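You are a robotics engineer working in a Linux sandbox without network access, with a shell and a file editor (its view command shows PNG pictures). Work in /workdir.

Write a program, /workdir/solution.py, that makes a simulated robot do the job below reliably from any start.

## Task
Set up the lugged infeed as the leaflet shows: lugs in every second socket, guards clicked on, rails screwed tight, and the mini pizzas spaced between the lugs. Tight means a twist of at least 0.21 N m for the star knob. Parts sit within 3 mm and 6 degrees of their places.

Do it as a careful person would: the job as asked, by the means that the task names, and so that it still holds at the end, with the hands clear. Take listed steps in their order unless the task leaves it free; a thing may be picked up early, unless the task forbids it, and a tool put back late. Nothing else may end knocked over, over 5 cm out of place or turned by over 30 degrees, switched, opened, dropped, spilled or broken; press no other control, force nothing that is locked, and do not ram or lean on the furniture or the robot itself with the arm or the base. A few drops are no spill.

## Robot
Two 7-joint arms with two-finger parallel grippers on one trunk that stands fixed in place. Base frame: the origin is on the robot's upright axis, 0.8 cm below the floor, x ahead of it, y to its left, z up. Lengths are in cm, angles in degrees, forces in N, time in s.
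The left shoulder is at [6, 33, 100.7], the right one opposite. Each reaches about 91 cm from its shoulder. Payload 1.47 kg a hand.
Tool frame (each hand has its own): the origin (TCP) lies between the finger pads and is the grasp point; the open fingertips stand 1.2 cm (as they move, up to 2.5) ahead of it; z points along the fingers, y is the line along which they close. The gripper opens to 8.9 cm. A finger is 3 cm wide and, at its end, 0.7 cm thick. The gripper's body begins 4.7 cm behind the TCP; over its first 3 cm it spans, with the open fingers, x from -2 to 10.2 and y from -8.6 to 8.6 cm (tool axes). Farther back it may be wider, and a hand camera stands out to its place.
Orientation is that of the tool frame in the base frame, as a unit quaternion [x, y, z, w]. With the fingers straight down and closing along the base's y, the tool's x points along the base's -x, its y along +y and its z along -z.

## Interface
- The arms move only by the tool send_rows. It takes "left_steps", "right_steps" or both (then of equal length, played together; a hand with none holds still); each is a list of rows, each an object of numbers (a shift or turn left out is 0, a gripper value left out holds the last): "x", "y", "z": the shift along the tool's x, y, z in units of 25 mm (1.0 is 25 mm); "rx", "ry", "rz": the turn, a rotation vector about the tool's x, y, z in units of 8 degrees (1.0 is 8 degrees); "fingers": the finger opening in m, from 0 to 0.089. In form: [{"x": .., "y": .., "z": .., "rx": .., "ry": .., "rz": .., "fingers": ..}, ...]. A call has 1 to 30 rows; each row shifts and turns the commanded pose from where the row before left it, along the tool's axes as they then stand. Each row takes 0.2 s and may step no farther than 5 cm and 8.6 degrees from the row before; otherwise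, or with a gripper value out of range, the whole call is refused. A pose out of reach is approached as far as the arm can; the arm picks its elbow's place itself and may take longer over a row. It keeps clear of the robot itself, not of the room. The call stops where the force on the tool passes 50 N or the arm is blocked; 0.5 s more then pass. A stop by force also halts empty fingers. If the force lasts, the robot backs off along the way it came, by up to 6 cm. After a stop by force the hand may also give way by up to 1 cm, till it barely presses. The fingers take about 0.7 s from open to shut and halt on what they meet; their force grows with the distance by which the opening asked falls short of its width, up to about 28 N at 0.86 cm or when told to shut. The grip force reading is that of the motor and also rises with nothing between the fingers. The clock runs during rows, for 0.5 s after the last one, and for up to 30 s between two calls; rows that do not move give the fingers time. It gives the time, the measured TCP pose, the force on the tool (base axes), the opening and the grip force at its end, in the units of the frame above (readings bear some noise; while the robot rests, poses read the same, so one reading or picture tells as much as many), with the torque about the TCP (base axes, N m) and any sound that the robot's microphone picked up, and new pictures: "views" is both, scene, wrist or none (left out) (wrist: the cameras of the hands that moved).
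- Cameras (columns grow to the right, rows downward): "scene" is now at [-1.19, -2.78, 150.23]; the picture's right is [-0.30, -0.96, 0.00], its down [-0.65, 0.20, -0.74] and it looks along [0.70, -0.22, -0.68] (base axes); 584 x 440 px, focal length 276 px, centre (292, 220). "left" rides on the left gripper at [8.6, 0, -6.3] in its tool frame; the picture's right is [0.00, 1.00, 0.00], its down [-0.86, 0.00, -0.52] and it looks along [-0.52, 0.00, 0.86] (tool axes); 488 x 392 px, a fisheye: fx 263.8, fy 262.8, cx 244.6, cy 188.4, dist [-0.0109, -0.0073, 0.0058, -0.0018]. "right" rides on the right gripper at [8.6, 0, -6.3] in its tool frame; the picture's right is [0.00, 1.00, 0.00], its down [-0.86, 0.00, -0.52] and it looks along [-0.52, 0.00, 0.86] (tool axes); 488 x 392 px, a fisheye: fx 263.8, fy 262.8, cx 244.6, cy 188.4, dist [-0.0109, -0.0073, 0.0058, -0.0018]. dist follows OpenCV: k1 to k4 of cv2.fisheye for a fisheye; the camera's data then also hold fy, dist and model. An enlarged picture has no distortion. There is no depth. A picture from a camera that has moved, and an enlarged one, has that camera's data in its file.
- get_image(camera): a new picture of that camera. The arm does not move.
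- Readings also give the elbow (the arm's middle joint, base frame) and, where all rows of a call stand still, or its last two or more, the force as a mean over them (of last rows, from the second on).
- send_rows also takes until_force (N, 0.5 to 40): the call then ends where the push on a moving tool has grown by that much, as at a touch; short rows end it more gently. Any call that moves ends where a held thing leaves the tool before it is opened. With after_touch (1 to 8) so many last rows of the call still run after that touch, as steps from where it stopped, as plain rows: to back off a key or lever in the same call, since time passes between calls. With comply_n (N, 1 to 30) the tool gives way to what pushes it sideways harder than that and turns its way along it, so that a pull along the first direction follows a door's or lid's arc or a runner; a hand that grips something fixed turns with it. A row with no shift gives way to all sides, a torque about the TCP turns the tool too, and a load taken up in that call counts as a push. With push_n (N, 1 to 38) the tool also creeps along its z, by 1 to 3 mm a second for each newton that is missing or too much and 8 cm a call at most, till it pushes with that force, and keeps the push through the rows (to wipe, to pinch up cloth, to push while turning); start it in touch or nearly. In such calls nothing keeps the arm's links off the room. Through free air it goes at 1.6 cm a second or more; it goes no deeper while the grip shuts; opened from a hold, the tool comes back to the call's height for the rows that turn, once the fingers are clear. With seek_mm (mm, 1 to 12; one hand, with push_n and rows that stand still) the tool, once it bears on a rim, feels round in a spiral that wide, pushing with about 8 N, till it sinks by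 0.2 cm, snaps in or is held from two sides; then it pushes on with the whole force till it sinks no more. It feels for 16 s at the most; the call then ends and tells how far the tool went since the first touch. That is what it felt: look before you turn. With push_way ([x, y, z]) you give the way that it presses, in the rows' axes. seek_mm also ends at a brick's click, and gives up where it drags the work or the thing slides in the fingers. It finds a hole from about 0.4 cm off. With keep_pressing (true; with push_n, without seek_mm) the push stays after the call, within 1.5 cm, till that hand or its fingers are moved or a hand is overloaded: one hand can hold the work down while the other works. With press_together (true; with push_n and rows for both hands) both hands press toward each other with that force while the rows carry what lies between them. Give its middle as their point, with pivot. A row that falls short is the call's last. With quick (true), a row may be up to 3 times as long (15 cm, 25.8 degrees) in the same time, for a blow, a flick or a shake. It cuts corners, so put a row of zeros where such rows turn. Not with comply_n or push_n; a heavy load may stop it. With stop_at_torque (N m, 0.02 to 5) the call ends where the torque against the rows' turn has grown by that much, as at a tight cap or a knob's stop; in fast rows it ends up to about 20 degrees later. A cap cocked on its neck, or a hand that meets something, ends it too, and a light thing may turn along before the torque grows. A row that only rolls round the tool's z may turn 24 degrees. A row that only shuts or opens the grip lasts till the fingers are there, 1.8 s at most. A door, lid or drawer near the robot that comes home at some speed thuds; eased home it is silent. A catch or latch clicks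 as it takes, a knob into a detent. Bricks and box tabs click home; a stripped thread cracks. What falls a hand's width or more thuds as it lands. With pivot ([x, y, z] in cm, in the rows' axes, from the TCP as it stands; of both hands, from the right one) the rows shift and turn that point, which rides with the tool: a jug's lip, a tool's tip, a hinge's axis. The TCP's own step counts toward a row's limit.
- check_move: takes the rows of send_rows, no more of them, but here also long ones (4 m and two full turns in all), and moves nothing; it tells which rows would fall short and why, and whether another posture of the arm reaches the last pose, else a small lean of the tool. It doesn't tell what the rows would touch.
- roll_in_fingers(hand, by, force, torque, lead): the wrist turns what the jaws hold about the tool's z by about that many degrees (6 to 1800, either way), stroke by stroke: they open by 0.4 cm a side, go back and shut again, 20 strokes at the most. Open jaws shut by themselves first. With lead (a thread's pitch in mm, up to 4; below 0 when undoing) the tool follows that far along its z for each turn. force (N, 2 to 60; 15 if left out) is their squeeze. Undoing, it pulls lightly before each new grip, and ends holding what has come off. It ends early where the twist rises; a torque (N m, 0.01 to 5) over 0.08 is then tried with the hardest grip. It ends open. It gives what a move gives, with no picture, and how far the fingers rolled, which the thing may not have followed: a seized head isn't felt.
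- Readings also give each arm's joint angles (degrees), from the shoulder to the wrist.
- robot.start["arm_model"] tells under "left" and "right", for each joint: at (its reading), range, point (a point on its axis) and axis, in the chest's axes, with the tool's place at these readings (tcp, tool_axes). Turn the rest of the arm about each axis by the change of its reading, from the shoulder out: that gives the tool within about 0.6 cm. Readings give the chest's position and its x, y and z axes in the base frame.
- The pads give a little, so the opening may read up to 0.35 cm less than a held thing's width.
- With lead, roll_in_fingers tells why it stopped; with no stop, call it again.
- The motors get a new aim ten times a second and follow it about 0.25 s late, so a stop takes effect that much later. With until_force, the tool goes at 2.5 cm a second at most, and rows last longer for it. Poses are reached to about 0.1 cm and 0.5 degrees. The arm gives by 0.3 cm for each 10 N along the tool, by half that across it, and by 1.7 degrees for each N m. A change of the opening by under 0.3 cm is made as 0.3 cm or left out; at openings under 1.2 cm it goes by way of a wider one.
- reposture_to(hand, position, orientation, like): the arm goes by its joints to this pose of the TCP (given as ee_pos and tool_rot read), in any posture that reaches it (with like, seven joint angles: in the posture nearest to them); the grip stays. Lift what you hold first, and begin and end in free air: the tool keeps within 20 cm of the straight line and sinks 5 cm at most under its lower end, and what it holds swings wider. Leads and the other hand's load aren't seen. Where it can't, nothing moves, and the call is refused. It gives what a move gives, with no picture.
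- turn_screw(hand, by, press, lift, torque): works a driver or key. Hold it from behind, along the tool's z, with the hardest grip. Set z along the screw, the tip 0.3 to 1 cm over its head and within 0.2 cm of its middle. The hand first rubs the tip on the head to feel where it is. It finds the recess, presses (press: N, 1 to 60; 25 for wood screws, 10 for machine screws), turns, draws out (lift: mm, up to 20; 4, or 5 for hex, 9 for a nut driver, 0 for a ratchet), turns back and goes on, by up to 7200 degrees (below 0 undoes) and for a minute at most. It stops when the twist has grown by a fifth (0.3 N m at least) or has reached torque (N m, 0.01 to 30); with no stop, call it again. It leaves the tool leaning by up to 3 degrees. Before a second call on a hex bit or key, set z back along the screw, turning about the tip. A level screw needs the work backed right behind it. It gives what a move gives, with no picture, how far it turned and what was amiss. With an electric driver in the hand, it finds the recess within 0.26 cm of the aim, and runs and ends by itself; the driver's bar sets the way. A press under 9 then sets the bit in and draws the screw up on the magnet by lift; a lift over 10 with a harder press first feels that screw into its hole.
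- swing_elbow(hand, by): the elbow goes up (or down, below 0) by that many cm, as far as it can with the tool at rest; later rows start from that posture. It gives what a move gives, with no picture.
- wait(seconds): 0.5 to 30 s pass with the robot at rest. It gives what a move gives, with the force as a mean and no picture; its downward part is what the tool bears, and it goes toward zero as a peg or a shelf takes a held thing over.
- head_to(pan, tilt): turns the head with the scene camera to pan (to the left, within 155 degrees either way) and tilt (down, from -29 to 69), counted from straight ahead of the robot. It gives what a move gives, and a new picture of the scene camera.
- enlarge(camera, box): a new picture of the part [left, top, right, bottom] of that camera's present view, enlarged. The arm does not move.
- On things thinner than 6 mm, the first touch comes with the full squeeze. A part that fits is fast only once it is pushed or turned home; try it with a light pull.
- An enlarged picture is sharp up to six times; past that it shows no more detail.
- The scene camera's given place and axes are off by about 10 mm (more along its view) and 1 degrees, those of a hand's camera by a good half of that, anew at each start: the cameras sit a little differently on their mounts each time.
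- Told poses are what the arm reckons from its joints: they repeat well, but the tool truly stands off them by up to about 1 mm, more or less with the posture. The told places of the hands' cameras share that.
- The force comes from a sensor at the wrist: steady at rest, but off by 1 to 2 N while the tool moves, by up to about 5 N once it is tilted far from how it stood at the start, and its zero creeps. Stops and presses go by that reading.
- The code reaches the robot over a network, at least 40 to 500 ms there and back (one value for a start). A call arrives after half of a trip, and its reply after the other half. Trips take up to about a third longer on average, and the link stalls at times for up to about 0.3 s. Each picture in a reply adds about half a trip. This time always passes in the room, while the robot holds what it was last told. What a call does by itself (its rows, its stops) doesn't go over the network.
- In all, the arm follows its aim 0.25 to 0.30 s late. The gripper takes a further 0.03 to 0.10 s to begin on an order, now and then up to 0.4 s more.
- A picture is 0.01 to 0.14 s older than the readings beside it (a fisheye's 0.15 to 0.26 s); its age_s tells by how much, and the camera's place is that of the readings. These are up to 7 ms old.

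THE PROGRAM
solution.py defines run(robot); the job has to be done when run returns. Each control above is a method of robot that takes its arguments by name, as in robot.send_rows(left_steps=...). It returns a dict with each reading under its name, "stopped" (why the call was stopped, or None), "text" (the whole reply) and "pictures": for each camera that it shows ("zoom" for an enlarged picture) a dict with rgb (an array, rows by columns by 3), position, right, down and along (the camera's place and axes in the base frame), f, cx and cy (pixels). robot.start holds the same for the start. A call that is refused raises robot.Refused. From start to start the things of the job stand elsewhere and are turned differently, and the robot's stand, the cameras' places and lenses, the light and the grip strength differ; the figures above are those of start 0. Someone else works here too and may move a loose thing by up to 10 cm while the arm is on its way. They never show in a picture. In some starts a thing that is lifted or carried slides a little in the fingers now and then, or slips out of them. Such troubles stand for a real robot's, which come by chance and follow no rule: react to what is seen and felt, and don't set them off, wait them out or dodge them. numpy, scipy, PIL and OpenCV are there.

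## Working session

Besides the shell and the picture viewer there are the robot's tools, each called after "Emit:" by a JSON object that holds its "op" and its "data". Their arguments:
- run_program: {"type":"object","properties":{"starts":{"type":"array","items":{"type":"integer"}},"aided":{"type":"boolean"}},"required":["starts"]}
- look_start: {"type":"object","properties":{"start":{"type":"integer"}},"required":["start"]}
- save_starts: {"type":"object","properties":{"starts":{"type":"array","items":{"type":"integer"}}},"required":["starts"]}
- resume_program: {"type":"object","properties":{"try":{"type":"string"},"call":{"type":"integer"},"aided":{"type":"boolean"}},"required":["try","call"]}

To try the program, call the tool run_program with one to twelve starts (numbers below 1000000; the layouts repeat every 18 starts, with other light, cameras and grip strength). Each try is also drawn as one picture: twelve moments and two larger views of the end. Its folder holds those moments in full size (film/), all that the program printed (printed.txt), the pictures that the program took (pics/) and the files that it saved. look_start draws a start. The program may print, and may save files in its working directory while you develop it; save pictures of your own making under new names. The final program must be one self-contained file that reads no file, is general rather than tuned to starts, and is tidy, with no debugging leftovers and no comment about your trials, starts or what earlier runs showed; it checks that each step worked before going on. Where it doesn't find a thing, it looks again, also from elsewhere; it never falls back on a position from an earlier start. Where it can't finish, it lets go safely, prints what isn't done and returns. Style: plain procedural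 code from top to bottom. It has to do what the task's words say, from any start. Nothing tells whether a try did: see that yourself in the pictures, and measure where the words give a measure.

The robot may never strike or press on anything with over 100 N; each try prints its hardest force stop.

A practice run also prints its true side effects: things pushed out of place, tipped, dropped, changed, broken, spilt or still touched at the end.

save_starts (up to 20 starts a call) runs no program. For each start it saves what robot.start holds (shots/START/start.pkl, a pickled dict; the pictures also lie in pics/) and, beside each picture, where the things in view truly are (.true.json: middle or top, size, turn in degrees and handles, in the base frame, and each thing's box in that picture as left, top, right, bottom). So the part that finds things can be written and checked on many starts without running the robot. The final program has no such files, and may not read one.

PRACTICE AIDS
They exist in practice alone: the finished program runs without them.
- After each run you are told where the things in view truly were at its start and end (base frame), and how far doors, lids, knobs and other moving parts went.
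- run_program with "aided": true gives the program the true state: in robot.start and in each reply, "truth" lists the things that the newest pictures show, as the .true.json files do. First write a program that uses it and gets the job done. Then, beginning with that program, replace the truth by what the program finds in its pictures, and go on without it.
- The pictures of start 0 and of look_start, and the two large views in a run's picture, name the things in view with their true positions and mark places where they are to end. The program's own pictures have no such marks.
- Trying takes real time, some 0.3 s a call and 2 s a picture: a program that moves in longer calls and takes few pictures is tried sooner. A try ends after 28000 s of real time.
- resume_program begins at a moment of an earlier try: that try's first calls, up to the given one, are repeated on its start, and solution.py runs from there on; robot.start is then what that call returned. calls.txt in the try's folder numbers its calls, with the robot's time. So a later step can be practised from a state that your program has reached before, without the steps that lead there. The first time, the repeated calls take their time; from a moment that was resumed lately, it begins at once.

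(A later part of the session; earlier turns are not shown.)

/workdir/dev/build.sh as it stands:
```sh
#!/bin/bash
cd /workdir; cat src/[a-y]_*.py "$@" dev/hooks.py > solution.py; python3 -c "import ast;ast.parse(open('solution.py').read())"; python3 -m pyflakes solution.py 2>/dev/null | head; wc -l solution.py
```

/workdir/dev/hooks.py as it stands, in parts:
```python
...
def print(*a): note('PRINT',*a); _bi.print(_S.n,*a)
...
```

```bash
cd /workdir && dev/L 039_start78 0 100 190 | grep -v "greenest\| q \|let_go\|survey"; tail -1 runs/038_start78/log.txt
```

```text
 0 0 > fit_rail . rail(23.71,17.98,3.41 y-9.3 t0.1) (0.00,3.75,0.30 y180.0 t0.0) 
 8 966 locate_rail upright
 8 966 now rail(23.69,18.12,-4.70 y-9.0 t0.0)
 8 966 true [23.32 16.35 -3.91] -9.3 0
 8 966 > pinch_rail right rail(23.69,18.12,-4.70 y-9.0 t0.0) grasp(15.00,-3.71,2.89 y90.0 t152.0) 
 14 978 lower right (83.55,-44.28,76.51 y-4.7 t152.0) 3 0.60 -> -0.12 at(37.87,12.06,-1.92 y80.7 t152.1) F[ 1.17 0.91 -0.1 ] T[-0.1 0.16 0.09] w4.21 g0.0 J[-9 62 1 66 3 24 -6]
 16 981 close_on right 3.00 -> None at(37.87,12.05,-1.81 y80.9 t152.1) F[ 1.39 1.1 -1.1 ] T[-0.06 0.24 -0.08] w3.0 g27.7 J[-9 62 1 66 3 24 -6]
 16 981 > drag_rail right rleg[right x15.0 c28 r0 end(33.69,15.20,-4.70 y0.0 t0.0)] 
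 24 996 locate_rail upright
 24 996 now rail(33.89,15.48,-4.70 y-0.5 t0.0)
 24 996 true [33.84 13.55 -3.91] -0.3 0
 24 996 > pinch_rail right rail(33.89,15.48,-4.70 y-0.5 t0.0) grasp(0.00,-0.92,3.15 y0.0 t158.0) 
 30 1009 lower right (85.71,-40.06,76.77 y-86.2 t158.0) 3 0.60 -> -0.16 at(33.91,14.49,-1.70 y-0.5 t157.9) F[ 1.13 0.42 -0.3 ] T[-0.04 0.17 0.08] w2.65 g0.1 J[-6 72 0 43 5 43 77]
 32 1011 close_on right 1.40 -> None at(33.85,14.52,-1.74 y-0.5 t158.1) F[ 1.19 -0.19 1.7 ] T[-0.17 0.23 0.16] w1.43 g28.1 J[-6 73 0 43 5 43 77]
 32 1011 > carry_rail right rleg[right x0.0 c22 r22 end(10.00,4.42,0.30 y180.0 t0.0)] 
 41 1029 lower right (73.81,-17.01,81.94 y94.3 t180.0) 4 0.80 -> 0.01 at(10.02,4.36,3.64 y180.0 t179.7) F[ 0.26 -0.52 -1.7 ] T[ 0.04 -0.02 0. ] w1.24 g27.9 J[ 0 60 27 54 -25 71 -71]
 47 1037 locate_rail upright
 47 1037 now rail(10.12,4.47,0.30 y-179.8 t0.0)
 47 1037 true [9.94 6.32 0.99] 179.7 0
 47 1037 > pinch_rail right rail(10.12,4.47,0.30 y-179.8 t0.0) grasp(0.00,0.00,2.59 y0.0 t180.0) 
 53 1050 lower right (73.86,-17.12,81.20 y94.5 t180.0) 3 0.60 -> -0.10 at(10.17,4.47,2.79 y-179.8 t180.0) F[ 0.35 -0.73 0.7 ] T[ 0.12 0.07 -0.01] w2.65 g0.1 J[ 12 58 2 55 -2 67 -81]
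 55 1051 close_on right 1.40 -> None at(10.16,4.49,2.88 y-179.8 t179.9) F[ 0.31 0.08 -0.3 ] T[ 0.04 0.06 -0.01] w1.19 g28.2 J[ 12 58 2 55 -2 67 -81]
 55 1051 > seat_rail right rleg[right x0.0 c0 r0 end(0.00,3.75,0.30 y180.0 t0.0)] 
 60 1062 lower right (72.32,-7.09,81.20 y94.3 t178.0) 3 -> 0.20 at(0.03,3.61,3.09 y-179.8 t178.1) F[ 0.78 -0.26 -2.2 ] T[0.04 0.14 0. ] w1.19 g27.6 J[ 20 60 3 51 -3 67 -72]
 66 1070 locate_rail upright
 66 1070 now rail(0.04,3.71,0.30 y-179.9 t0.0)
 66 1070 true [-0.15 5.58 1.09] 179.7 0
 66 1070 END cpu 4
 66 1070 END verdict lugx6 4.95/90 guardx2 21.49/0 railx2 26.48/0 knobx1 14.85/0 pizzax5 34.95/0
1982   3368  END verdict lugx6 0.05/0 guardx2 0.06/0 railx2 0.14/0 knobx1 0.09/0 pizzax5 0.17/0
```

```bash
cd /workdir && cat > /tmp/d2.py <<'EOF'


_DROPS={'rail':3,'knob':2}
_P=0.5
def _tolerant(fn):
    def w(job,*a):
        try: return fn(job,*a)
        except Unfinished as e:
            print('FAILED',e); raise
    return w
fit=_tolerant(fit)
def fit_guards(job): pass
def place_pizzas(job): pass
EOF
sed -i '/^def fit_guards/d' /tmp/d2.py; dev/build.sh /tmp/d2.py
```

```text
2122 solution.py
```

Emit:
{"op": "run_program", "data": {"starts": [78,73,81,82,83,84], "aided": true}}

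```text
start 78: the program ran to its end; ended at 5073 s after 2191 calls; force stops 0; side effects: none; picture: runs/040_start78/film.png
truly, at the start (base frame, cm): pusher lug middle [57.1, 33.9, 76.5], turned -86.0 degrees; pusher lug middle [57.4, 28.9, 76.5], turned -86.0 degrees; pusher lug middle [61.5, 34.3, 76.5], turned -86.0 degrees; pusher lug middle [61.9, 29.3, 76.5], turned -86.0 degrees; pusher lug middle [66.0, 34.6, 76.5], turned -86.0 degrees; pusher lug middle [66.4, 29.6, 76.5], turned -86.0 degrees; guide rail middle [83.8, 17.3, 74.4], turned -86.0 degrees; guide rail middle [86.6, -29.4, 74.4], turned -95.0 degrees; pepperoni mini pizza middle [58.0, -52.3, 75.2], turned -81.0 degrees; spinach mini pizza middle [76.6, -58.1, 75.2], turned 173.0 degrees; pepperoni mini pizza middle [59.3, -60.2, 75.2], turned 19.0 degrees; spinach mini pizza middle [65.9, -51.0, 75.2], turned 69.0 degrees; pepperoni mini pizza middle [73.8, -49.6, 75.2], turned 119.0 degrees; sprocket guard middle [55.7, 9.6, 74.6], turned -84.0 degrees; sprocket guard middle [56.3, -18.6, 74.6], turned -94.0 degrees; star knob middle [52.6, -3.8, 74.9], turned -152.0 degrees
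truly, at the end (base frame, cm): pusher lug middle [66.8, 17.6, 79.2], turned -86.0 degrees; pusher lug middle [69.1, -12.3, 79.2], turned -85.0 degrees; pusher lug middle [67.5, 7.7, 79.2], turned -86.0 degrees; pusher lug middle [69.8, -22.3, 79.2], turned -86.0 degrees; pusher lug middle [68.3, -2.4, 79.2], turned -86.0 degrees; pusher lug middle [70.6, -32.3, 79.2], turned -86.0 degrees; guide rail middle [63.0, -7.8, 79.3], turned -86.0 degrees; guide rail middle [74.2, -6.9, 79.3], turned 94.0 degrees; pepperoni mini pizza middle [58.0, -52.3, 75.2], turned -81.0 degrees; spinach mini pizza middle [76.6, -58.1, 75.2], turned 173.0 degrees; pepperoni mini pizza middle [59.3, -60.2, 75.2], turned 19.0 degrees; spinach mini pizza middle [65.9, -51.0, 75.2], turned 69.0 degrees; pepperoni mini pizza middle [73.8, -49.6, 75.2], turned 119.0 degrees; sprocket guard middle [66.5, 21.5, 79.6], turned -86.0 degrees; sprocket guard middle [70.8, -36.1, 79.6], turned -86.0 degrees; star knob middle [76.3, -21.8, 80.4], turned -106.0 degrees
374 Trying again, since the part is not in the fingers.
395 Trying again, since the part is not in the fingers.
416 Trying again, since the part is not in the fingers.
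611 Trying again, since the part is not in the fingers.
721 Trying again, since the knob is not where it was.
805 Trying again, since the part is not in the fingers.
2186 FAILED a knob could not be fitted
2186 Stopped, since a knob could not be fitted. Not done: star knobs, pizzas.

start 73: the program ran to its end; ended at 837 s after 426 calls; force stops 0; side effects: none; picture: runs/040_start73/film.png
truly, at the start (base frame, cm): pusher lug middle [58.9, 36.3, 77.6], turned -91.0 degrees; pusher lug middle [58.8, 31.3, 77.6], turned -91.0 degrees; pusher lug middle [63.4, 36.3, 77.6], turned -91.0 degrees; pusher lug middle [63.3, 31.3, 77.6], turned -91.0 degrees; pusher lug middle [67.9, 36.2, 77.6], turned -91.0 degrees; pusher lug middle [67.8, 31.2, 77.6], turned -91.0 degrees; guide rail middle [82.2, 22.4, 75.4], turned -99.0 degrees; guide rail middle [83.6, -33.1, 75.4], turned -89.0 degrees; pepperoni mini pizza middle [57.1, -46.5, 76.3], turned -90.0 degrees; spinach mini pizza middle [73.1, -54.6, 76.3], turned -40.0 degrees; pepperoni mini pizza middle [57.1, -54.5, 76.3], turned 10.0 degrees; spinach mini pizza middle [65.1, -46.6, 76.3], turned 60.0 degrees; pepperoni mini pizza middle [73.1, -46.6, 76.3], turned 110.0 degrees; sprocket guard middle [54.8, 14.0, 75.7], turned -85.0 degrees; sprocket guard middle [51.8, -26.8, 75.7], turned -88.0 degrees; star knob middle [55.3, 24.2, 76.0], turned 88.0 degrees
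truly, at the end (base frame, cm): pusher lug middle [67.2, 19.2, 80.3], turned -90.0 degrees; pusher lug middle [66.9, -10.8, 80.3], turned -90.0 degrees; pusher lug middle [67.1, 9.2, 80.3], turned -90.0 degrees; pusher lug middle [66.8, -20.8, 80.3], turned -91.0 degrees; pusher lug middle [67.0, -0.8, 80.3], turned -91.0 degrees; pusher lug middle [66.7, -30.8, 80.3], turned -91.0 degrees; guide rail middle [82.2, 22.4, 75.4], turned -99.0 degrees; guide rail middle [79.9, -16.3, 75.4], turned -90.0 degrees; pepperoni mini pizza middle [57.1, -46.5, 76.3], turned -90.0 degrees; spinach mini pizza middle [73.1, -54.6, 76.3], turned -40.0 degrees; pepperoni mini pizza middle [57.1, -54.5, 76.3], turned 10.0 degrees; spinach mini pizza middle [65.1, -46.6, 76.3], turned 60.0 degrees; pepperoni mini pizza middle [73.1, -46.6, 76.3], turned 110.0 degrees; sprocket guard middle [67.3, 23.1, 80.7], turned 89.0 degrees; sprocket guard middle [66.7, -34.7, 80.7], turned 89.0 degrees; star knob middle [55.3, 24.2, 76.0], turned 88.0 degrees
279 Trying again, since the guard is not where it was.
384 Trying again, since the part is not in the fingers.
406 Trying again, since the part is not in the fingers.
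421 Stopped, since no hand can get at a rail. Not done: rails, star knobs, pizzas.

start 81: the program ran to its end; ended at 2011 s after 1198 calls; force stops 0; side effects: none; picture: runs/040_start81/film.png
truly, at the start (base frame, cm): pusher lug middle [63.2, 35.2, 77.6], turned -95.0 degrees; pusher lug middle [62.8, 30.2, 77.6], turned -95.0 degrees; pusher lug middle [67.7, 34.8, 77.6], turned -95.0 degrees; pusher lug middle [67.2, 29.9, 77.6], turned -95.0 degrees; pusher lug middle [72.1, 34.5, 77.6], turned -95.0 degrees; pusher lug middle [71.7, 29.5, 77.6], turned -95.0 degrees; guide rail middle [85.2, 14.2, 75.5], turned -102.0 degrees; guide rail middle [82.0, -37.1, 75.5], turned -98.0 degrees; pepperoni mini pizza middle [54.0, -48.6, 76.4], turned -104.0 degrees; spinach mini pizza middle [67.6, -60.1, 76.4], turned -54.0 degrees; pepperoni mini pizza middle [52.1, -56.3, 76.4], turned -4.0 degrees; spinach mini pizza middle [61.7, -50.5, 76.4], turned 46.0 degrees; pepperoni mini pizza middle [69.5, -52.4, 76.4], turned 96.0 degrees; sprocket guard middle [54.8, 13.3, 75.7], turned -85.0 degrees; sprocket guard middle [52.5, -26.6, 75.7], turned -14.0 degrees; star knob middle [57.0, 34.5, 76.1], turned -152.0 degrees
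truly, at the end (base frame, cm): pusher lug middle [70.2, 17.6, 80.3], turned -95.0 degrees; pusher lug middle [67.7, -12.3, 80.3], turned -95.0 degrees; pusher lug middle [69.4, 7.6, 80.3], turned -95.0 degrees; pusher lug middle [66.8, -22.3, 80.3], turned -95.0 degrees; pusher lug middle [68.5, -2.4, 80.3], turned -95.0 degrees; pusher lug middle [66.0, -32.2, 80.3], turned -95.0 degrees; guide rail middle [62.6, -6.8, 80.5], turned -95.0 degrees; guide rail middle [73.7, -7.7, 80.5], turned 85.0 degrees; pepperoni mini pizza middle [54.0, -48.6, 76.4], turned -104.0 degrees; spinach mini pizza middle [67.6, -60.1, 76.4], turned -54.0 degrees; pepperoni mini pizza middle [52.1, -56.3, 76.4], turned -4.0 degrees; spinach mini pizza middle [61.7, -50.5, 76.4], turned 46.0 degrees; pepperoni mini pizza middle [69.5, -52.4, 76.4], turned 96.0 degrees; sprocket guard middle [70.5, 21.5, 80.8], turned -95.0 degrees; sprocket guard middle [65.7, -36.1, 80.8], turned 85.0 degrees; star knob middle [62.9, 8.2, 81.6], turned -124.0 degrees
332 Trying again, since the part is not in the fingers.
482 Trying again, since the part is not in the fingers.
509 Trying again, since the part is not in the fingers.
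1193 The infeed is set up.

start 82: the program ran to its end; ended at 651 s after 428 calls; force stops 0; side effects: none; picture: runs/040_start82/film.png
truly, at the start (base frame, cm): pusher lug middle [60.9, 43.8, 77.0], turned -92.0 degrees; pusher lug middle [60.7, 38.8, 77.0], turned -92.0 degrees; pusher lug middle [65.4, 43.6, 77.0], turned -92.0 degrees; pusher lug middle [65.2, 38.6, 77.0], turned -92.0 degrees; pusher lug middle [69.9, 43.5, 77.0], turned -92.0 degrees; pusher lug middle [69.7, 38.5, 77.0], turned -92.0 degrees; guide rail middle [87.1, 26.4, 74.8], turned -93.0 degrees; guide rail middle [85.7, -26.0, 74.8], turned -96.0 degrees; pepperoni mini pizza middle [54.6, -37.2, 75.7], turned -101.0 degrees; spinach mini pizza middle [73.2, -46.9, 75.7], turned -40.0 degrees; pepperoni mini pizza middle [55.3, -47.4, 75.7], turned 166.0 degrees; spinach mini pizza middle [65.2, -38.9, 75.7], turned 60.0 degrees; pepperoni mini pizza middle [73.2, -38.9, 75.7], turned 110.0 degrees; sprocket guard middle [54.1, 19.4, 75.1], turned -111.0 degrees; sprocket guard middle [51.9, -15.5, 75.1], turned -86.0 degrees; star knob middle [56.3, -8.7, 75.4], turned -67.0 degrees
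truly, at the end (base frame, cm): pusher lug middle [68.7, 26.5, 79.7], turned -92.0 degrees; pusher lug middle [67.7, -3.5, 79.7], turned -92.0 degrees; pusher lug middle [68.4, 16.5, 79.7], turned -92.0 degrees; pusher lug middle [67.3, -13.5, 79.7], turned -92.0 degrees; pusher lug middle [68.1, 6.5, 79.7], turned -92.0 degrees; pusher lug middle [67.0, -23.5, 79.7], turned -92.0 degrees; guide rail middle [83.3, 27.1, 76.6], turned -92.0 degrees; guide rail middle [85.7, -26.0, 74.8], turned -96.0 degrees; pepperoni mini pizza middle [54.6, -37.2, 75.7], turned -101.0 degrees; spinach mini pizza middle [73.2, -46.9, 75.7], turned -40.0 degrees; pepperoni mini pizza middle [55.3, -47.4, 75.7], turned 166.0 degrees; spinach mini pizza middle [65.2, -38.9, 75.7], turned 60.0 degrees; pepperoni mini pizza middle [73.2, -38.9, 75.7], turned 110.0 degrees; sprocket guard middle [68.9, 30.4, 80.1], turned 88.0 degrees; sprocket guard middle [66.9, -27.4, 80.1], turned -92.0 degrees; star knob middle [56.3, -8.7, 75.4], turned -67.0 degrees
353 Trying again, since the part is not in the fingers.
393 Trying again, since the part is not in the fingers.
423 Stopped, since no hand can get at a rail. Not done: rails, star knobs, pizzas.

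start 83: the program ran to its end; ended at 4536 s after 2087 calls; force stops 0; side effects: lug knob on the floor; picture: runs/040_start83/film.png
truly, at the start (base frame, cm): pusher lug middle [61.3, 27.1, 76.2], turned -94.0 degrees; pusher lug middle [60.9, 22.1, 76.2], turned -94.0 degrees; pusher lug middle [65.8, 26.8, 76.2], turned -94.0 degrees; pusher lug middle [65.4, 21.8, 76.2], turned -94.0 degrees; pusher lug middle [70.3, 26.4, 76.2], turned -94.0 degrees; pusher lug middle [69.9, 21.4, 76.2], turned -94.0 degrees; guide rail middle [86.1, 6.6, 74.1], turned -97.0 degrees; guide rail middle [81.2, -38.9, 74.1], turned -89.0 degrees; pepperoni mini pizza middle [51.4, -55.0, 75.0], turned -89.0 degrees; spinach mini pizza middle [67.6, -62.6, 75.0], turned -39.0 degrees; pepperoni mini pizza middle [51.6, -63.0, 75.0], turned 11.0 degrees; spinach mini pizza middle [59.4, -54.8, 75.0], turned 61.0 degrees; pepperoni mini pizza middle [67.4, -54.6, 75.0], turned 111.0 degrees; sprocket guard middle [54.0, 3.1, 74.3], turned -89.0 degrees; sprocket guard middle [52.9, -26.7, 74.3], turned 40.0 degrees; star knob middle [54.3, 21.7, 74.7], turned 55.0 degrees
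truly, at the end (base frame, cm): pusher lug middle [68.5, 9.5, 78.9], turned -94.0 degrees; pusher lug middle [66.1, -20.4, 78.9], turned -94.0 degrees; pusher lug middle [67.7, -0.4, 78.9], turned -94.0 degrees; pusher lug middle [65.4, -30.4, 78.9], turned -94.0 degrees; pusher lug middle [67.0, -10.4, 78.9], turned -95.0 degrees; pusher lug middle [64.7, -40.4, 78.9], turned -94.0 degrees; guide rail middle [61.0, -14.9, 79.1], turned -95.0 degrees; guide rail middle [72.1, -15.9, 79.1], turned 86.0 degrees; pepperoni mini pizza middle [51.4, -55.0, 75.0], turned -89.0 degrees; spinach mini pizza middle [67.6, -62.6, 75.0], turned -39.0 degrees; pepperoni mini pizza middle [51.6, -63.0, 75.0], turned 11.0 degrees; spinach mini pizza middle [59.4, -54.8, 75.0], turned 61.0 degrees; pepperoni mini pizza middle [67.4, -54.6, 75.0], turned 111.0 degrees; sprocket guard middle [68.8, 13.4, 79.3], turned -94.0 degrees; sprocket guard middle [64.3, -44.2, 79.3], turned -94.0 degrees; star knob middle [74.2, -1.0, 80.2], turned 56.0 degrees
347 Trying again, since the part is not in the fingers.
504 Trying again, since the part is not in the fingers.
793 Trying again, since the part is not in the fingers.
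2082 FAILED a knob was not found
2082 Stopped, since a knob was not found. Not done: star knobs, pizzas.

start 84: the program ran to its end; ended at 2155 s after 1285 calls; force stops 0; side effects: none; picture: runs/040_start84/film.png
truly, at the start (base frame, cm): pusher lug middle [57.1, 30.2, 77.2], turned -89.0 degrees; pusher lug middle [57.1, 25.2, 77.2], turned -89.0 degrees; pusher lug middle [61.6, 30.3, 77.2], turned -89.0 degrees; pusher lug middle [61.6, 25.3, 77.2], turned -89.0 degrees; pusher lug middle [66.1, 30.4, 77.2], turned -89.0 degrees; pusher lug middle [66.1, 25.4, 77.2], turned -89.0 degrees; guide rail middle [82.1, 10.4, 75.0], turned -97.0 degrees; guide rail middle [82.2, -37.3, 75.0], turned -80.0 degrees; pepperoni mini pizza middle [53.4, -49.6, 75.9], turned -91.0 degrees; spinach mini pizza middle [69.2, -58.0, 75.9], turned -41.0 degrees; pepperoni mini pizza middle [53.2, -57.6, 75.9], turned 9.0 degrees; spinach mini pizza middle [61.4, -49.8, 75.9], turned 59.0 degrees; pepperoni mini pizza middle [69.4, -50.0, 75.9], turned 109.0 degrees; sprocket guard middle [53.8, 4.6, 75.3], turned -68.0 degrees; sprocket guard middle [54.3, -27.9, 75.3], turned -88.0 degrees; star knob middle [50.8, 24.9, 75.6], turned 6.0 degrees
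truly, at the end (base frame, cm): pusher lug middle [65.8, 13.4, 79.9], turned -89.0 degrees; pusher lug middle [66.2, -16.6, 79.9], turned -89.0 degrees; pusher lug middle [66.0, 3.3, 79.9], turned -89.0 degrees; pusher lug middle [66.3, -26.7, 79.9], turned -89.0 degrees; pusher lug middle [66.1, -6.6, 79.9], turned -89.0 degrees; pusher lug middle [66.5, -36.6, 79.9], turned -89.0 degrees; guide rail middle [60.5, -11.8, 80.0], turned -89.0 degrees; guide rail middle [71.8, -11.6, 80.0], turned 91.0 degrees; pepperoni mini pizza middle [53.4, -49.6, 75.9], turned -91.0 degrees; spinach mini pizza middle [69.2, -58.0, 75.9], turned -41.0 degrees; pepperoni mini pizza middle [53.2, -57.6, 75.9], turned 9.0 degrees; spinach mini pizza middle [61.4, -49.8, 75.9], turned 59.0 degrees; pepperoni mini pizza middle [69.4, -50.0, 75.9], turned 109.0 degrees; sprocket guard middle [65.8, 17.3, 80.3], turned -89.0 degrees; sprocket guard middle [66.6, -40.5, 80.3], turned -89.0 degrees; star knob middle [59.5, 3.3, 81.1], turned 123.0 degrees
361 Trying again, since the part is not in the fingers.
454 Trying again, since the part is not in the fingers.
472 Trying again, since the part is not in the fingers.
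517 Trying again, since the part is not in the fingers.
730 Trying again, since the knob is not where it was.
866 Trying again, since the part is not in the fingers.
1139 Trying again, since the part is not in the fingers.
1280 The infeed is set up.
```

```bash
cd /workdir && F="greenest\| q \|let_go\|survey"; dev/L 040_start73 365 426 190 | grep -v "$F"; echo; dev/L 040_start82 335 426 190 | grep -v "$F"; grep -c blocked runs/040*/log.txt;  grep -c "locate_rail standing" runs/040*/log.txt
```

```text
 373 732 locate_rail upright
 373 732 now rail(27.16,18.77,-4.70 y1.4 t0.0)
 373 732 true [27.01 16.92 -3.98] 1.7 0
 373 732 > pinch_rail right rail(27.16,18.77,-4.70 y1.4 t0.0) grasp(0.00,-0.72,3.08 y0.0 t162.0) 
 379 748 lower right (84.73,-33.28,77.76 y-89.3 t162.0) 3 0.60 -> -0.19 at(27.20,17.90,-1.81 y1.6 t161.9) F[ 0.9 -0.29 -0.2 ] T[0.13 0.09 0.03] w2.56 g0.1 J[ 1 70 -3 44 4 48 87]
 381 751 close_on right 1.40 -> None at(27.22,18.01,-1.85 y1.4 t162.1) F[ 1. -0.09 0.7 ] T[0.03 0.11 0.02] w1.44 g28.0 J[ 1 71 -3 43 4 48 87]
 381 751 > carry_rail right rleg[right x0.0 c18 r18 end(10.00,4.42,0.30 y180.0 t0.0)] 
 383 757 STOP stopped in row 11: FORCED the held thing left the tool
 384 758 PRINT Trying again, since the part is not in the fingers.
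 395 775 locate_rail upturned
 395 775 now rail(18.10,14.56,-4.70 y-179.4 t0.0)
 395 775 true [18.12 16.42 -3.98] 0.7 180
 395 775 > pinch_rail right rail(18.10,14.56,-4.70 y-179.4 t0.0) grasp(-2.40,0.37,2.89 y0.0 t170.0) 
 401 793 lower right (80.97,-26.56,77.57 y89.9 t170.0) 3 0.60 -> -0.14 at(20.52,14.13,-1.95 y-179.4 t169.9) F[ 0.4 -0.4 0.6] T[-0.01 0.06 0.01] w2.6 g0.4 J[ 4 67 2 48 -3 56 -84]
 403 795 close_on right 1.40 -> None at(20.53,14.12,-1.81 y-179.4 t169.9) F[ 0.31 -0.5 2. ] T[-0.01 0.05 0.01] w1.2 g28.5 J[ 4 67 2 48 -3 56 -83]
 403 795 > carry_rail right rleg[right x-2.4 c22 r-10 end(-4.45,-2.50,0.30 y180.0 t0.0)] 
 405 801 STOP stopped in row 10: FORCED the held thing left the tool
 406 803 PRINT Trying again, since the part is not in the fingers.
 421 827 locate_rail upright
 421 827 now rail(-19.10,15.87,-4.70 y171.4 t0.0)
 421 827 true [-28.47 14.87 -3.98] -8.3 0
 421 827 PRINT Stopped, since no hand can get at a rail. Not done: rails, star knobs, pizzas.
 425 837 END cpu 69
 425 837 END verdict lugx6 0.00/0 guardx2 0.06/0 railx2 30.28/180 knobx1 16.75/0 pizzax5 30.58/0

 342 528 locate_rail upright
 342 528 now rail(-25.87,15.32,-4.70 y0.6 t0.0)
 342 528 true [-25.69 13.72 -3.99] 0.9 0
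 342 528 > pinch_rail left rail(-25.87,15.32,-4.70 y0.6 t0.0) grasp(0.00,-0.63,3.04 y0.0 t164.0) 
 348 540 lower left (83.45,26.86,77.14 y-91.6 t164.0) 3 0.60 -> -0.09 at(-25.86,14.74,-1.75 y0.7 t164.0) F[-0.2 0.09 1.3 ] T[-0.09 -0.03 0.03] w2.62 g0.5 J[ 4 70 3 45 -4 49 -85]
 350 543 close_on left 1.40 -> None at(-25.86,14.72,-1.76 y0.7 t164.3) F[-0.14 1.2 3.9 ] T[-0.23 -0.04 0.01] w1.41 g27.4 J[ 4 70 3 44 -4 50 -85]
 350 543 > carry_rail left rleg[left x0.0 c16 r16 end(-10.00,4.42,0.30 y180.0 t0.0)] 
 352 547 STOP stopped in row 2: FORCED the held thing left the tool
 353 548 PRINT Trying again, since the part is not in the fingers.
 363 560 locate_rail upright
 363 560 now rail(-25.85,16.24,-4.70 y1.3 t0.0)
 363 560 true [-25.72 14.62 -3.99] 0.9 0
 363 560 > pinch_rail left rail(-25.85,16.24,-4.70 y1.3 t0.0) grasp(-15.00,-3.25,2.79 y90.0 t164.0) 
 372 576 lower left (81.96,41.84,76.89 y-0.8 t164.0) 3 0.60 -> -0.11 at(-40.89,12.64,-2.02 y91.6 t164.1) F[-0.19 -0.31 1.3 ] T[-0.06 -0.06 0.01] w4.22 g0.2 J[-8 65 1 54 2 45 -9]
 374 577 close_on left 3.00 -> None at(-40.84,12.65,-1.91 y91.5 t164.0) F[0.29 0.21 0.7 ] T[-0.01 -0.15 -0.02] w3.0 g28.2 J[-8 65 1 54 2 45 -9]
 374 577 > drag_rail left rleg[left x-15.0 c16 r0 end(-25.85,15.20,-4.70 y0.0 t0.0)] 
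 382 585 locate_rail upright
 382 585 now rail(-25.85,15.20,-4.70 y0.0 t0.0)
 382 585 true [-25.78 13.61 -3.99] -0.1 0
 382 585 > pinch_rail left rail(-25.85,15.20,-4.70 y0.0 t0.0) grasp(0.00,-0.63,3.04 y0.0 t164.0) 
 388 598 lower left (83.34,26.86,77.14 y-92.1 t164.0) 3 0.60 -> -0.11 at(-25.86,14.56,-1.77 y0.0 t164.1) F[-0.1 -0.1 1.9] T[-0.13 -0.01 0.01] w2.58 g0.1 J[ 4 69 2 46 -4 49 -86]
 390 599 close_on left 1.40 -> None at(-25.85,14.55,-1.77 y0.1 t164.3) F[-0.14 1. 3. ] T[-0.19 -0.06 0.02] w1.41 g27.7 J[ 4 69 2 46 -4 49 -86]
 390 599 > carry_rail left rleg[left x0.0 c16 r16 end(-10.00,4.42,0.30 y180.0 t0.0)] 
 392 604 STOP stopped in row 5: FORCED the held thing left the tool
 393 605 PRINT Trying again, since the part is not in the fingers.
 404 618 locate_rail standing
 404 618 now rail(-26.07,17.80,-4.70 y1.0 t0.0)
 404 618 true [-25.72 17.92 -2.19] 0.9 90
 404 618 > pinch_rail left rail(-26.07,17.80,-4.70 y1.0 t0.0) grasp(-15.00,-0.88,5.78 y90.0 t156.0) 
 410 629 lower left (85.99,41.97,79.88 y-1.1 t156.0) 3 0.60 -> -0.64 at(-41.05,16.70,0.44 y90.7 t156.0) F[-0.32 0.49 0.5 ] T[-0.09 -0.02 0.01] w5.59 g0.1 J[ -8 69 2 45 3 42 -11]
 412 632 close_on left 3.00 -> None at(-41.12,16.69,0.57 y91.1 t156.0) F[-0.5 0.08 0.9 ] T[-0.08 -0.19 -0.17] w3.0 g27.8 J[ -8 69 2 45 3 42 -10]
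 412 632 > drag_rail left rleg[left x-15.0 c24 r0 end(-26.07,14.50,-4.70 y0.0 t0.0)] 
 423 645 locate_rail standing
 423 645 now rail(-26.57,14.35,-4.70 y-0.0 t0.0)
 423 645 true [-26.12 14.7 -2.19] -0.1 90
 423 645 PRINT Stopped, since no hand can get at a rail. Not done: rails, star knobs, pizzas.
runs/040_start73/log.txt:0
runs/040_start78/log.txt:0
runs/040_start81/log.txt:0
runs/040_start82/log.txt:0
runs/040_start83/log.txt:0
runs/040_start84/log.txt:0
runs/040_start73/log.txt:0
runs/040_start78/log.txt:3
runs/040_start81/log.txt:0
runs/040_start82/log.txt:2
runs/040_start83/log.txt:0
runs/040_start84/log.txt:2
```

```bash
cd /workdir && dev/L 040_start78 800 1250 200 | grep -v "greenest\| q \|let_go\|survey\|look_down\|note_parts\|examine\|best_post\| now .*?" | awk '!(/ true /&&p==$4){print} / true /{p=$4}' | head -70
```

```text
 800 1571 inspect . right knob(15.81,-15.14,-4.70 y118.0 t0.0) -> None 
 800 1571 now knob(15.77,-15.11,-4.70 y117.6 t0.0)
 800 1571 true [ -4.72 -15.7 -3.42] -66.2 0
 802 1576 close_on right 3.08 0 -> None at(15.70,-15.16,-0.79 y-2.3 t176.0) F[ 0.3 -0.02 -0.1 ] T[ 0.01 0.07 -0.01] w3.08 g27.5 J[ 14 22 -2 122 -5 36 104]
 802 1576 pick -> (-0.20,0.00,3.91 y-119.9 t176.0) 
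 802 1576 > put . right knob(15.77,-15.11,-4.70 y117.6 t0.0) (-0.20,0.00,3.91 y-119.9 t176.0) leg[right c29 grasp(0.03,0.06,3.91 y-120.0 t176.0) end(15.00,6.55,0.72 y-90.0 t0.0) True 120] 
 804 1579 STOP stopped in row 3: FORCED the held thing left the tool
 805 1580 PRINT Trying again, since the part is not in the fingers.
 820 1604 now knob#6(10.94,-11.09,-4.41 y-161.2 t0.5)
 887 1809 route . knob#6(10.94,-11.09,-4.41 y-161.2 t0.5) (15.00,6.55,0.72 y0.0 t0.0) 3 -> leg[right cinf grasp(0.00,0.00,2.86 y0.0 t180.0) end(-21.00,-14.00,-4.70 y0.0 t0.0) False ] 
 909 1899 route . knob(-4.77,-15.69,-4.70 y84.1 t0.0) (15.00,6.55,0.72 y0.0 t0.0) 3 -> leg[right c28 grasp(-0.07,0.00,3.91 y0.0 t176.0) end(15.00,6.55,0.72 y150.0 t0.0) True 120] 
 909 1899 > pick . right knob(-4.77,-15.69,-4.70 y84.1 t0.0) grasp(-0.07,0.00,3.91 y0.0 t176.0) 
 914 1912 inspect . right knob(-4.77,-15.69,-4.70 y84.1 t0.0) -> None 
 914 1912 now knob(-4.64,-15.77,-4.70 y83.9 t0.0)
 917 1917 close_on right 3.08 0 -> None at(-4.70,-15.83,-0.73 y84.0 t176.0) F[ 0.42 0.27 -0.3 ] T[-0.01 0.1 0. ] w3.08 g27.6 J[ 34 28 -1 114 -3 35 37]
 917 1917 pick -> (-0.21,0.00,3.97 y0.0 t176.0) 
 917 1917 > put . right knob(-4.64,-15.77,-4.70 y83.9 t0.0) (-0.21,0.00,3.97 y0.0 t176.0) leg[right c28 grasp(-0.07,0.00,3.91 y0.0 t176.0) end(15.00,6.55,0.72 y150.0 t0.0) True 120] 
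 920 1925 carried (14.98,6.52,4.57 y150.0 t0.2)
 921 1927 > start_thread right (76.21,-21.90,83.76 y64.2 t176.0) [ 76.24 -21.83 79.04] 
 923 1930 lower right (76.21,-21.90,83.76 y64.2 t176.0) 3 0.40 -> 0.08 at(15.13,6.48,5.52 y150.0 t176.0) F[0.75 0.65 0.5 ] T[-0.13 0.18 0.01] w3.08 g28.2 J[ 4 58 9 50 -4 70 -54]
 925 1934 twist right [ 76.24 -21.83 79.04] -60 8 -> True at(14.98,6.39,5.53 y90.0 t175.9) F[ 2.25 -2.07 3.4 ] T[-0.08 0.15 0.04] w3.08 g27.7 J[11 55 -3 57 2 64 4]
 927 1937 > screw_knob right leg[right c28 grasp(-0.07,0.00,3.91 y0.0 t176.0) end(15.00,6.55,0.72 y150.0 t0.0) True 120] 
 928 1939 twist right [ 76.24 -21.83 79.04] -60.04 23.90 stop_at_torque=0.12 -> True at(14.82,6.50,5.50 y30.2 t175.8) F[ 2.75 -2.21 2.7 ] T[-0.06 0.11 0.03] w3.08 g28.5 J[ 17 59 -14 50 9 70 62]
 930 1944 twist right [ 76.24 -21.83 79.04] 120.00 -> True at(15.03,6.46,5.34 y149.9 t176.0) F[ 0.39 -0.13 -0.4 ] T[0.03 0.1 0. ] w4.35 g0.1 J[ 4 58 10 51 -5 69 -54]
 932 1946 close_on right 3.08 -> None at(15.02,6.57,5.38 y149.7 t175.9) F[ 0.62 2.96 -0.1 ] T[0.03 0.09 0. ] w3.08 g27.4 J[ 4 58 10 51 -5 69 -54]
 934 1951 twist right [ 76.24 -21.83 79.04] -120.00 23.90 stop_at_torque=0.12 -> True at(14.98,6.56,5.35 y29.8 t175.9) F[1.99 2.46 2.8 ] T[-0.09 0.08 0.02] w3.08 g27.9 J[ 16 60 -14 49 8 70 63]
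 936 1956 twist right [ 76.24 -21.83 79.04] 120.00 -> True at(14.94,6.44,5.20 y150.3 t176.2) F[0.13 0.39 0. ] T[-0.06 0.06 0. ] w4.35 g0.0 J[ 3 58 10 51 -6 69 -54]
 938 1958 close_on right 3.08 -> None at(15.05,6.54,5.30 y150.0 t176.2) F[1.86 2.17 0. ] T[0.05 0.06 0. ] w3.08 g28.2 J[ 3 58 10 51 -6 69 -54]
 940 1963 twist right [ 76.24 -21.83 79.04] -120.00 23.90 stop_at_torque=0.12 -> True at(14.94,6.56,5.28 y30.0 t176.1) F[2.27 3.64 0.6 ] T[-0.06 0.05 0.03] w3.08 g27.8 J[ 16 60 -13 48 8 71 63]
 942 1968 twist right [ 76.24 -21.83 79.04] 120.00 -> True at(14.88,6.49,5.24 y150.1 t176.2) F[0.11 0.09 0.3 ] T[-0.01 0.05 0. ] w4.35 g0.0 J[ 3 58 10 51 -6 69 -54]
 944 1970 close_on right 3.08 -> None at(15.01,6.55,5.31 y150.0 t176.2) F[0.05 6.11 0.3 ] T[-0.11 0.1 0.01] w3.08 g27.5 J[ 3 58 10 51 -6 69 -54]
 946 1975 twist right [ 76.24 -21.83 79.04] -120.00 23.90 stop_at_torque=0.12 -> True at(14.97,6.55,5.27 y29.9 t176.1) F[1.33 3.11 1.2 ] T[-0.05 0.13 0.03] w3.08 g28.1 J[ 16 60 -12 49 8 71 63]
 948 1979 twist right [ 76.24 -21.83 79.04] 120.00 -> True at(15.00,6.48,5.07 y149.9 t176.1) F[0.21 0.09 0. ] T[-0.02 0.06 0. ] w4.35 g0.1 J[ 3 58 11 52 -7 68 -53]
 950 1982 close_on right 3.08 -> None at(15.03,6.54,5.26 y149.7 t176.1) F[0.7 2.76 0. ] T[ 0.02 0.05 -0.01] w3.08 g27.7 J[ 3 58 11 52 -7 68 -53]
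 952 1986 twist right [ 76.24 -21.83 79.04] -120.00 23.90 stop_at_torque=0.12 -> True at(14.93,6.57,5.22 y30.0 t176.0) F[2. 3.96 1. ] T[-0.03 0.12 0.03] w3.08 g28.2 J[ 16 60 -12 48 7 71 63]
 954 1991 twist right [ 76.24 -21.83 79.04] 120.00 -> True at(15.00,6.44,5.06 y149.9 t176.2) F[ 0.23 0.38 -0.7 ] T[-0.05 0.07 0. ] w4.35 g0.1 J[ 3 58 11 52 -7 68 -53]
 957 1994 close_on right 3.08 -> None at(15.06,6.56,5.22 y150.1 t175.7) F[ 0.94 1.84 -0.2 ] T[0.04 0.12 0.01] w3.08 g28.3 J[ 2 59 12 50 -7 69 -54]
 959 1999 twist right [ 76.24 -21.83 79.04] -120.00 23.90 stop_at_torque=0.12 -> True at(14.96,6.55,5.18 y30.1 t176.1) F[ 0.18 -0.21 2.6 ] T[0.01 0.11 0.03] w3.08 g27.9 J[ 15 59 -12 49 7 70 63]
 961 2004 twist right [ 76.24 -21.83 79.04] 120.00 -> True at(15.10,6.55,5.05 y150.3 t175.9) F[-0.1 0.01 0.4 ] T[0.02 0.01 0. ] w4.35 g0.0 J[ 2 59 12 51 -7 69 -54]
 963 2006 close_on right 3.08 -> None at(15.09,6.54,5.21 y150.2 t175.9) F[0.47 0.97 0. ] T[-0. 0.08 0. ] w3.08 g27.8 J[ 2 59 12 51 -7 69 -54]
 965 2010 twist right [ 76.24 -21.83 79.04] -120.00 23.90 stop_at_torque=0.12 -> True at(14.92,6.54,5.19 y30.6 t176.0) F[0.63 1.76 2.6 ] T[-0.03 0.04 0.03] w3.08 g27.9 J[ 15 59 -11 50 7 70 63]
 967 2015 twist right [ 76.24 -21.83 79.04] 120.00 -> True at(15.06,6.53,5.02 y150.1 t175.9) F[0.11 0.09 0. ] T[-0.01 0.05 0. ] w4.35 g0.2 J[ 2 58 12 51 -7 68 -53]
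 969 2017 close_on right 3.08 -> None at(15.07,6.55,5.16 y150.1 t175.9) F[0.39 1.27 0.5 ] T[-0.03 0.12 0.03] w3.08 g27.9 J[ 2 58 12 51 -7 69 -54]
 971 2022 twist right [ 76.24 -21.83 79.04] -120.00 23.90 stop_at_torque=0.12 -> True at(14.92,6.53,5.14 y30.3 t176.0) F[0.13 4.5 1.4 ] T[-0.11 0.06 0.03] w3.08 g27.7 J[ 15 59 -11 50 7 70 63]
 973 2027 twist right [ 76.24 -21.83 79.04] 120.00 -> True at(15.05,6.51,5.00 y150.1 t175.9) F[0.21 0.09 0. ] T[-0.02 0.06 0. ] w4.35 g0.1 J[ 2 59 12 51 -7 69 -54]
 975 2030 close_on right 3.08 -> None at(15.09,6.55,5.11 y150.0 t175.9) F[ 1.04 1.83 -0.1 ] T[ 0.01 0.1 -0.01] w3.08 g28.1 J[ 2 59 12 50 -7 69 -53]
 977 2034 twist right [ 76.24 -21.83 79.04] -120.00 23.90 stop_at_torque=0.12 -> True at(14.92,6.55,5.07 y29.9 t176.0) F[1.08 1.02 2.2 ] T[0.27 0. 0.02] w3.08 g28.2 J[ 15 59 -11 50 7 70 63]
 979 2039 twist right [ 76.24 -21.83 79.04] 120.00 -> True at(15.09,6.45,4.87 y150.3 t175.9) F[ 0.44 0.47 -0.4 ] T[-0.05 0.1 0.01] w4.35 g0.1 J[ 2 59 12 51 -7 69 -54]
 981 2042 close_on right 3.08 -> None at(15.11,6.52,5.06 y150.2 t176.0) F[ 0.99 2.53 -0.1 ] T[0.04 0.08 0. ] w3.08 g28.1 J[ 2 59 12 51 -7 69 -54]
 983 2046 twist right [ 76.24 -21.83 79.04] -120.00 23.90 stop_at_torque=0.12 -> True at(14.90,6.53,5.02 y30.1 t176.2) F[0.38 2.48 2.1 ] T[0.15 0.03 0.01] w3.08 g27.7 J[ 15 59 -11 50 7 70 63]
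 985 2051 twist right [ 76.24 -21.83 79.04] 120.00 -> True at(15.05,6.48,4.97 y150.3 t175.7) F[ 0.5 -0.04 -0.2 ] T[0.02 0.11 0.01] w4.35 g0.1 J[ 2 58 12 52 -8 68 -54]
 987 2053 close_on right 3.08 -> None at(15.10,6.53,5.07 y150.1 t175.7) F[ 1.09 2.53 -0.2 ] T[ 0.04 0.08 -0.01] w3.08 g28.3 J[ 2 58 12 52 -8 68 -53]
 989 2058 twist right [ 76.24 -21.83 79.04] -120.00 23.90 stop_at_torque=0.12 -> True at(14.91,6.53,5.03 y29.9 t175.9) F[0.16 3.5 2.2 ] T[ 0.06 -0.2 0.04] w3.08 g27.7 J[ 15 60 -11 49 6 70 64]
 991 2063 twist right [ 76.24 -21.83 79.04] 120.00 -> True at(15.02,6.43,4.87 y150.2 t175.9) F[0.51 0.16 0. ] T[-0.01 0.1 0.01] w4.35 g0.0 J[ 2 58 12 52 -8 68 -53]
 993 2065 close_on right 3.08 -> None at(15.08,6.51,5.00 y150.1 t176.0) F[ 0.99 3.94 -0.3 ] T[-0. 0.07 0.02] w3.08 g27.8 J[ 2 58 12 52 -8 68 -53]
 995 2070 twist right [ 76.24 -21.83 79.04] -120.00 23.90 stop_at_torque=0.12 -> True at(14.90,6.53,4.97 y30.4 t175.8) F[0.12 4.3 1.9 ] T[-0.03 0.04 0.03] w3.08 g27.7 J[ 15 59 -11 50 6 70 63]
 997 2076 twist right [ 76.24 -21.83 79.04] 120.00 -> True at(15.03,6.41,4.84 y150.2 t176.0) F[ 0.12 0.29 -0.3 ] T[-0.05 0.05 0.01] w4.35 g0.0 J[ 2 58 12 52 -8 68 -53]
 999 2078 close_on right 3.08 -> None at(15.11,6.52,4.97 y150.0 t176.0) F[0.84 3.25 0. ] T[-0.01 0.05 -0.01] w3.08 g27.7 J[ 2 58 12 52 -8 68 -53]
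1001 2082 twist right [ 76.24 -21.83 79.04] -120.00 23.90 stop_at_torque=0.12 -> True at(14.88,6.52,4.95 y30.1 t175.9) F[0.54 4.67 2.4 ] T[-0.14 0.02 0.03] w3.08 g28.2 J[ 15 60 -11 49 6 70 64]
1003 2088 twist right [ 76.24 -21.83 79.04] 120.00 -> True at(15.04,6.43,4.78 y150.3 t175.9) F[ 0.01 0.2 -0.6 ] T[-0.02 0.04 0. ] w4.35 g0.0 J[ 2 58 12 52 -8 68 -53]
1005 2090 close_on right 3.08 -> None at(15.12,6.51,4.90 y150.1 t176.0) F[0.76 3.55 0. ] T[ 0.22 -0.01 -0.01] w3.08 g28.3 J[ 2 58 12 52 -8 68 -53]
1007 2095 twist right [ 76.24 -21.83 79.04] -120.00 23.90 stop_at_torque=0.12 -> True at(14.90,6.52,4.88 y30.2 t175.9) F[-0.28 7.04 1.1 ] T[-0.18 -0.22 0.04] w3.08 g28.4 J[ 15 60 -11 49 6 70 64]
1009 2100 twist right [ 76.24 -21.83 79.04] 120.00 -> True at(15.06,6.43,4.79 y150.1 t176.0) F[ 0.32 0.28 -0.3 ] T[-0.02 0.07 0.01] w4.35 g0.0 J[ 2 58 13 52 -8 68 -53]
1011 2102 close_on right 3.08 -> None at(15.09,6.50,4.91 y150.4 t176.0) F[0.46 3.48 0.1 ] T[-0.01 0.02 -0.01] w3.08 g27.8 J[ 2 58 13 52 -8 68 -53]
1013 2108 twist right [ 76.24 -21.83 79.04] -120.00 8 stop_at_torque=0.12 -> True at(14.88,6.53,4.86 y30.4 t175.9) F[-0.56 6.06 2.7 ] T[-0.23 -0.19 0.04] w3.08 g27.3 J[ 15 60 -11 50 6 70 63]
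1015 2113 twist right [ 76.24 -21.83 79.04] 120.00 -> True at(15.05,6.31,4.71 y150.3 t176.0) F[ 0.2 -0.01 -0.3 ] T[0. 0.05 0. ] w4.35 g0.0 J[ 2 58 13 53 -8 68 -53]
1018 2116 close_on right 3.08 -> None at(15.07,6.56,4.76 y150.1 t176.1) F[0.34 0.48 0. ] T[-0.07 0.05 0.01] w3.08 g28.0 J[ 2 60 13 50 -8 69 -53]
1020 2121 twist right [ 76.24 -21.83 79.04] -120.00 8 stop_at_torque=0.12 -> True at(14.93,6.55,4.72 y29.9 t176.3) F[ 0.9 -4.18 2. ] T[0.31 0.26 0.03] w3.08 g27.6 J[ 15 60 -11 49 6 70 64]
1022 2126 twist right [ 76.24 -21.83 79.04] 120.00 -> True at(15.07,6.51,4.59 y150.0 t175.9) F[ 0.4 -0.03 -0.4 ] T[0.02 0.09 0.01] w4.35 g0.0 J[ 2 59 13 51 -8 68 -53]
1024 2128 close_on right 3.08 -> None at(15.07,6.55,4.71 y149.9 t175.8) F[ 0.41 0.17 -0.1 ] T[-0.03 0.07 0.01] w3.08 g27.7 J[ 2 59 13 51 -8 68 -53]
```

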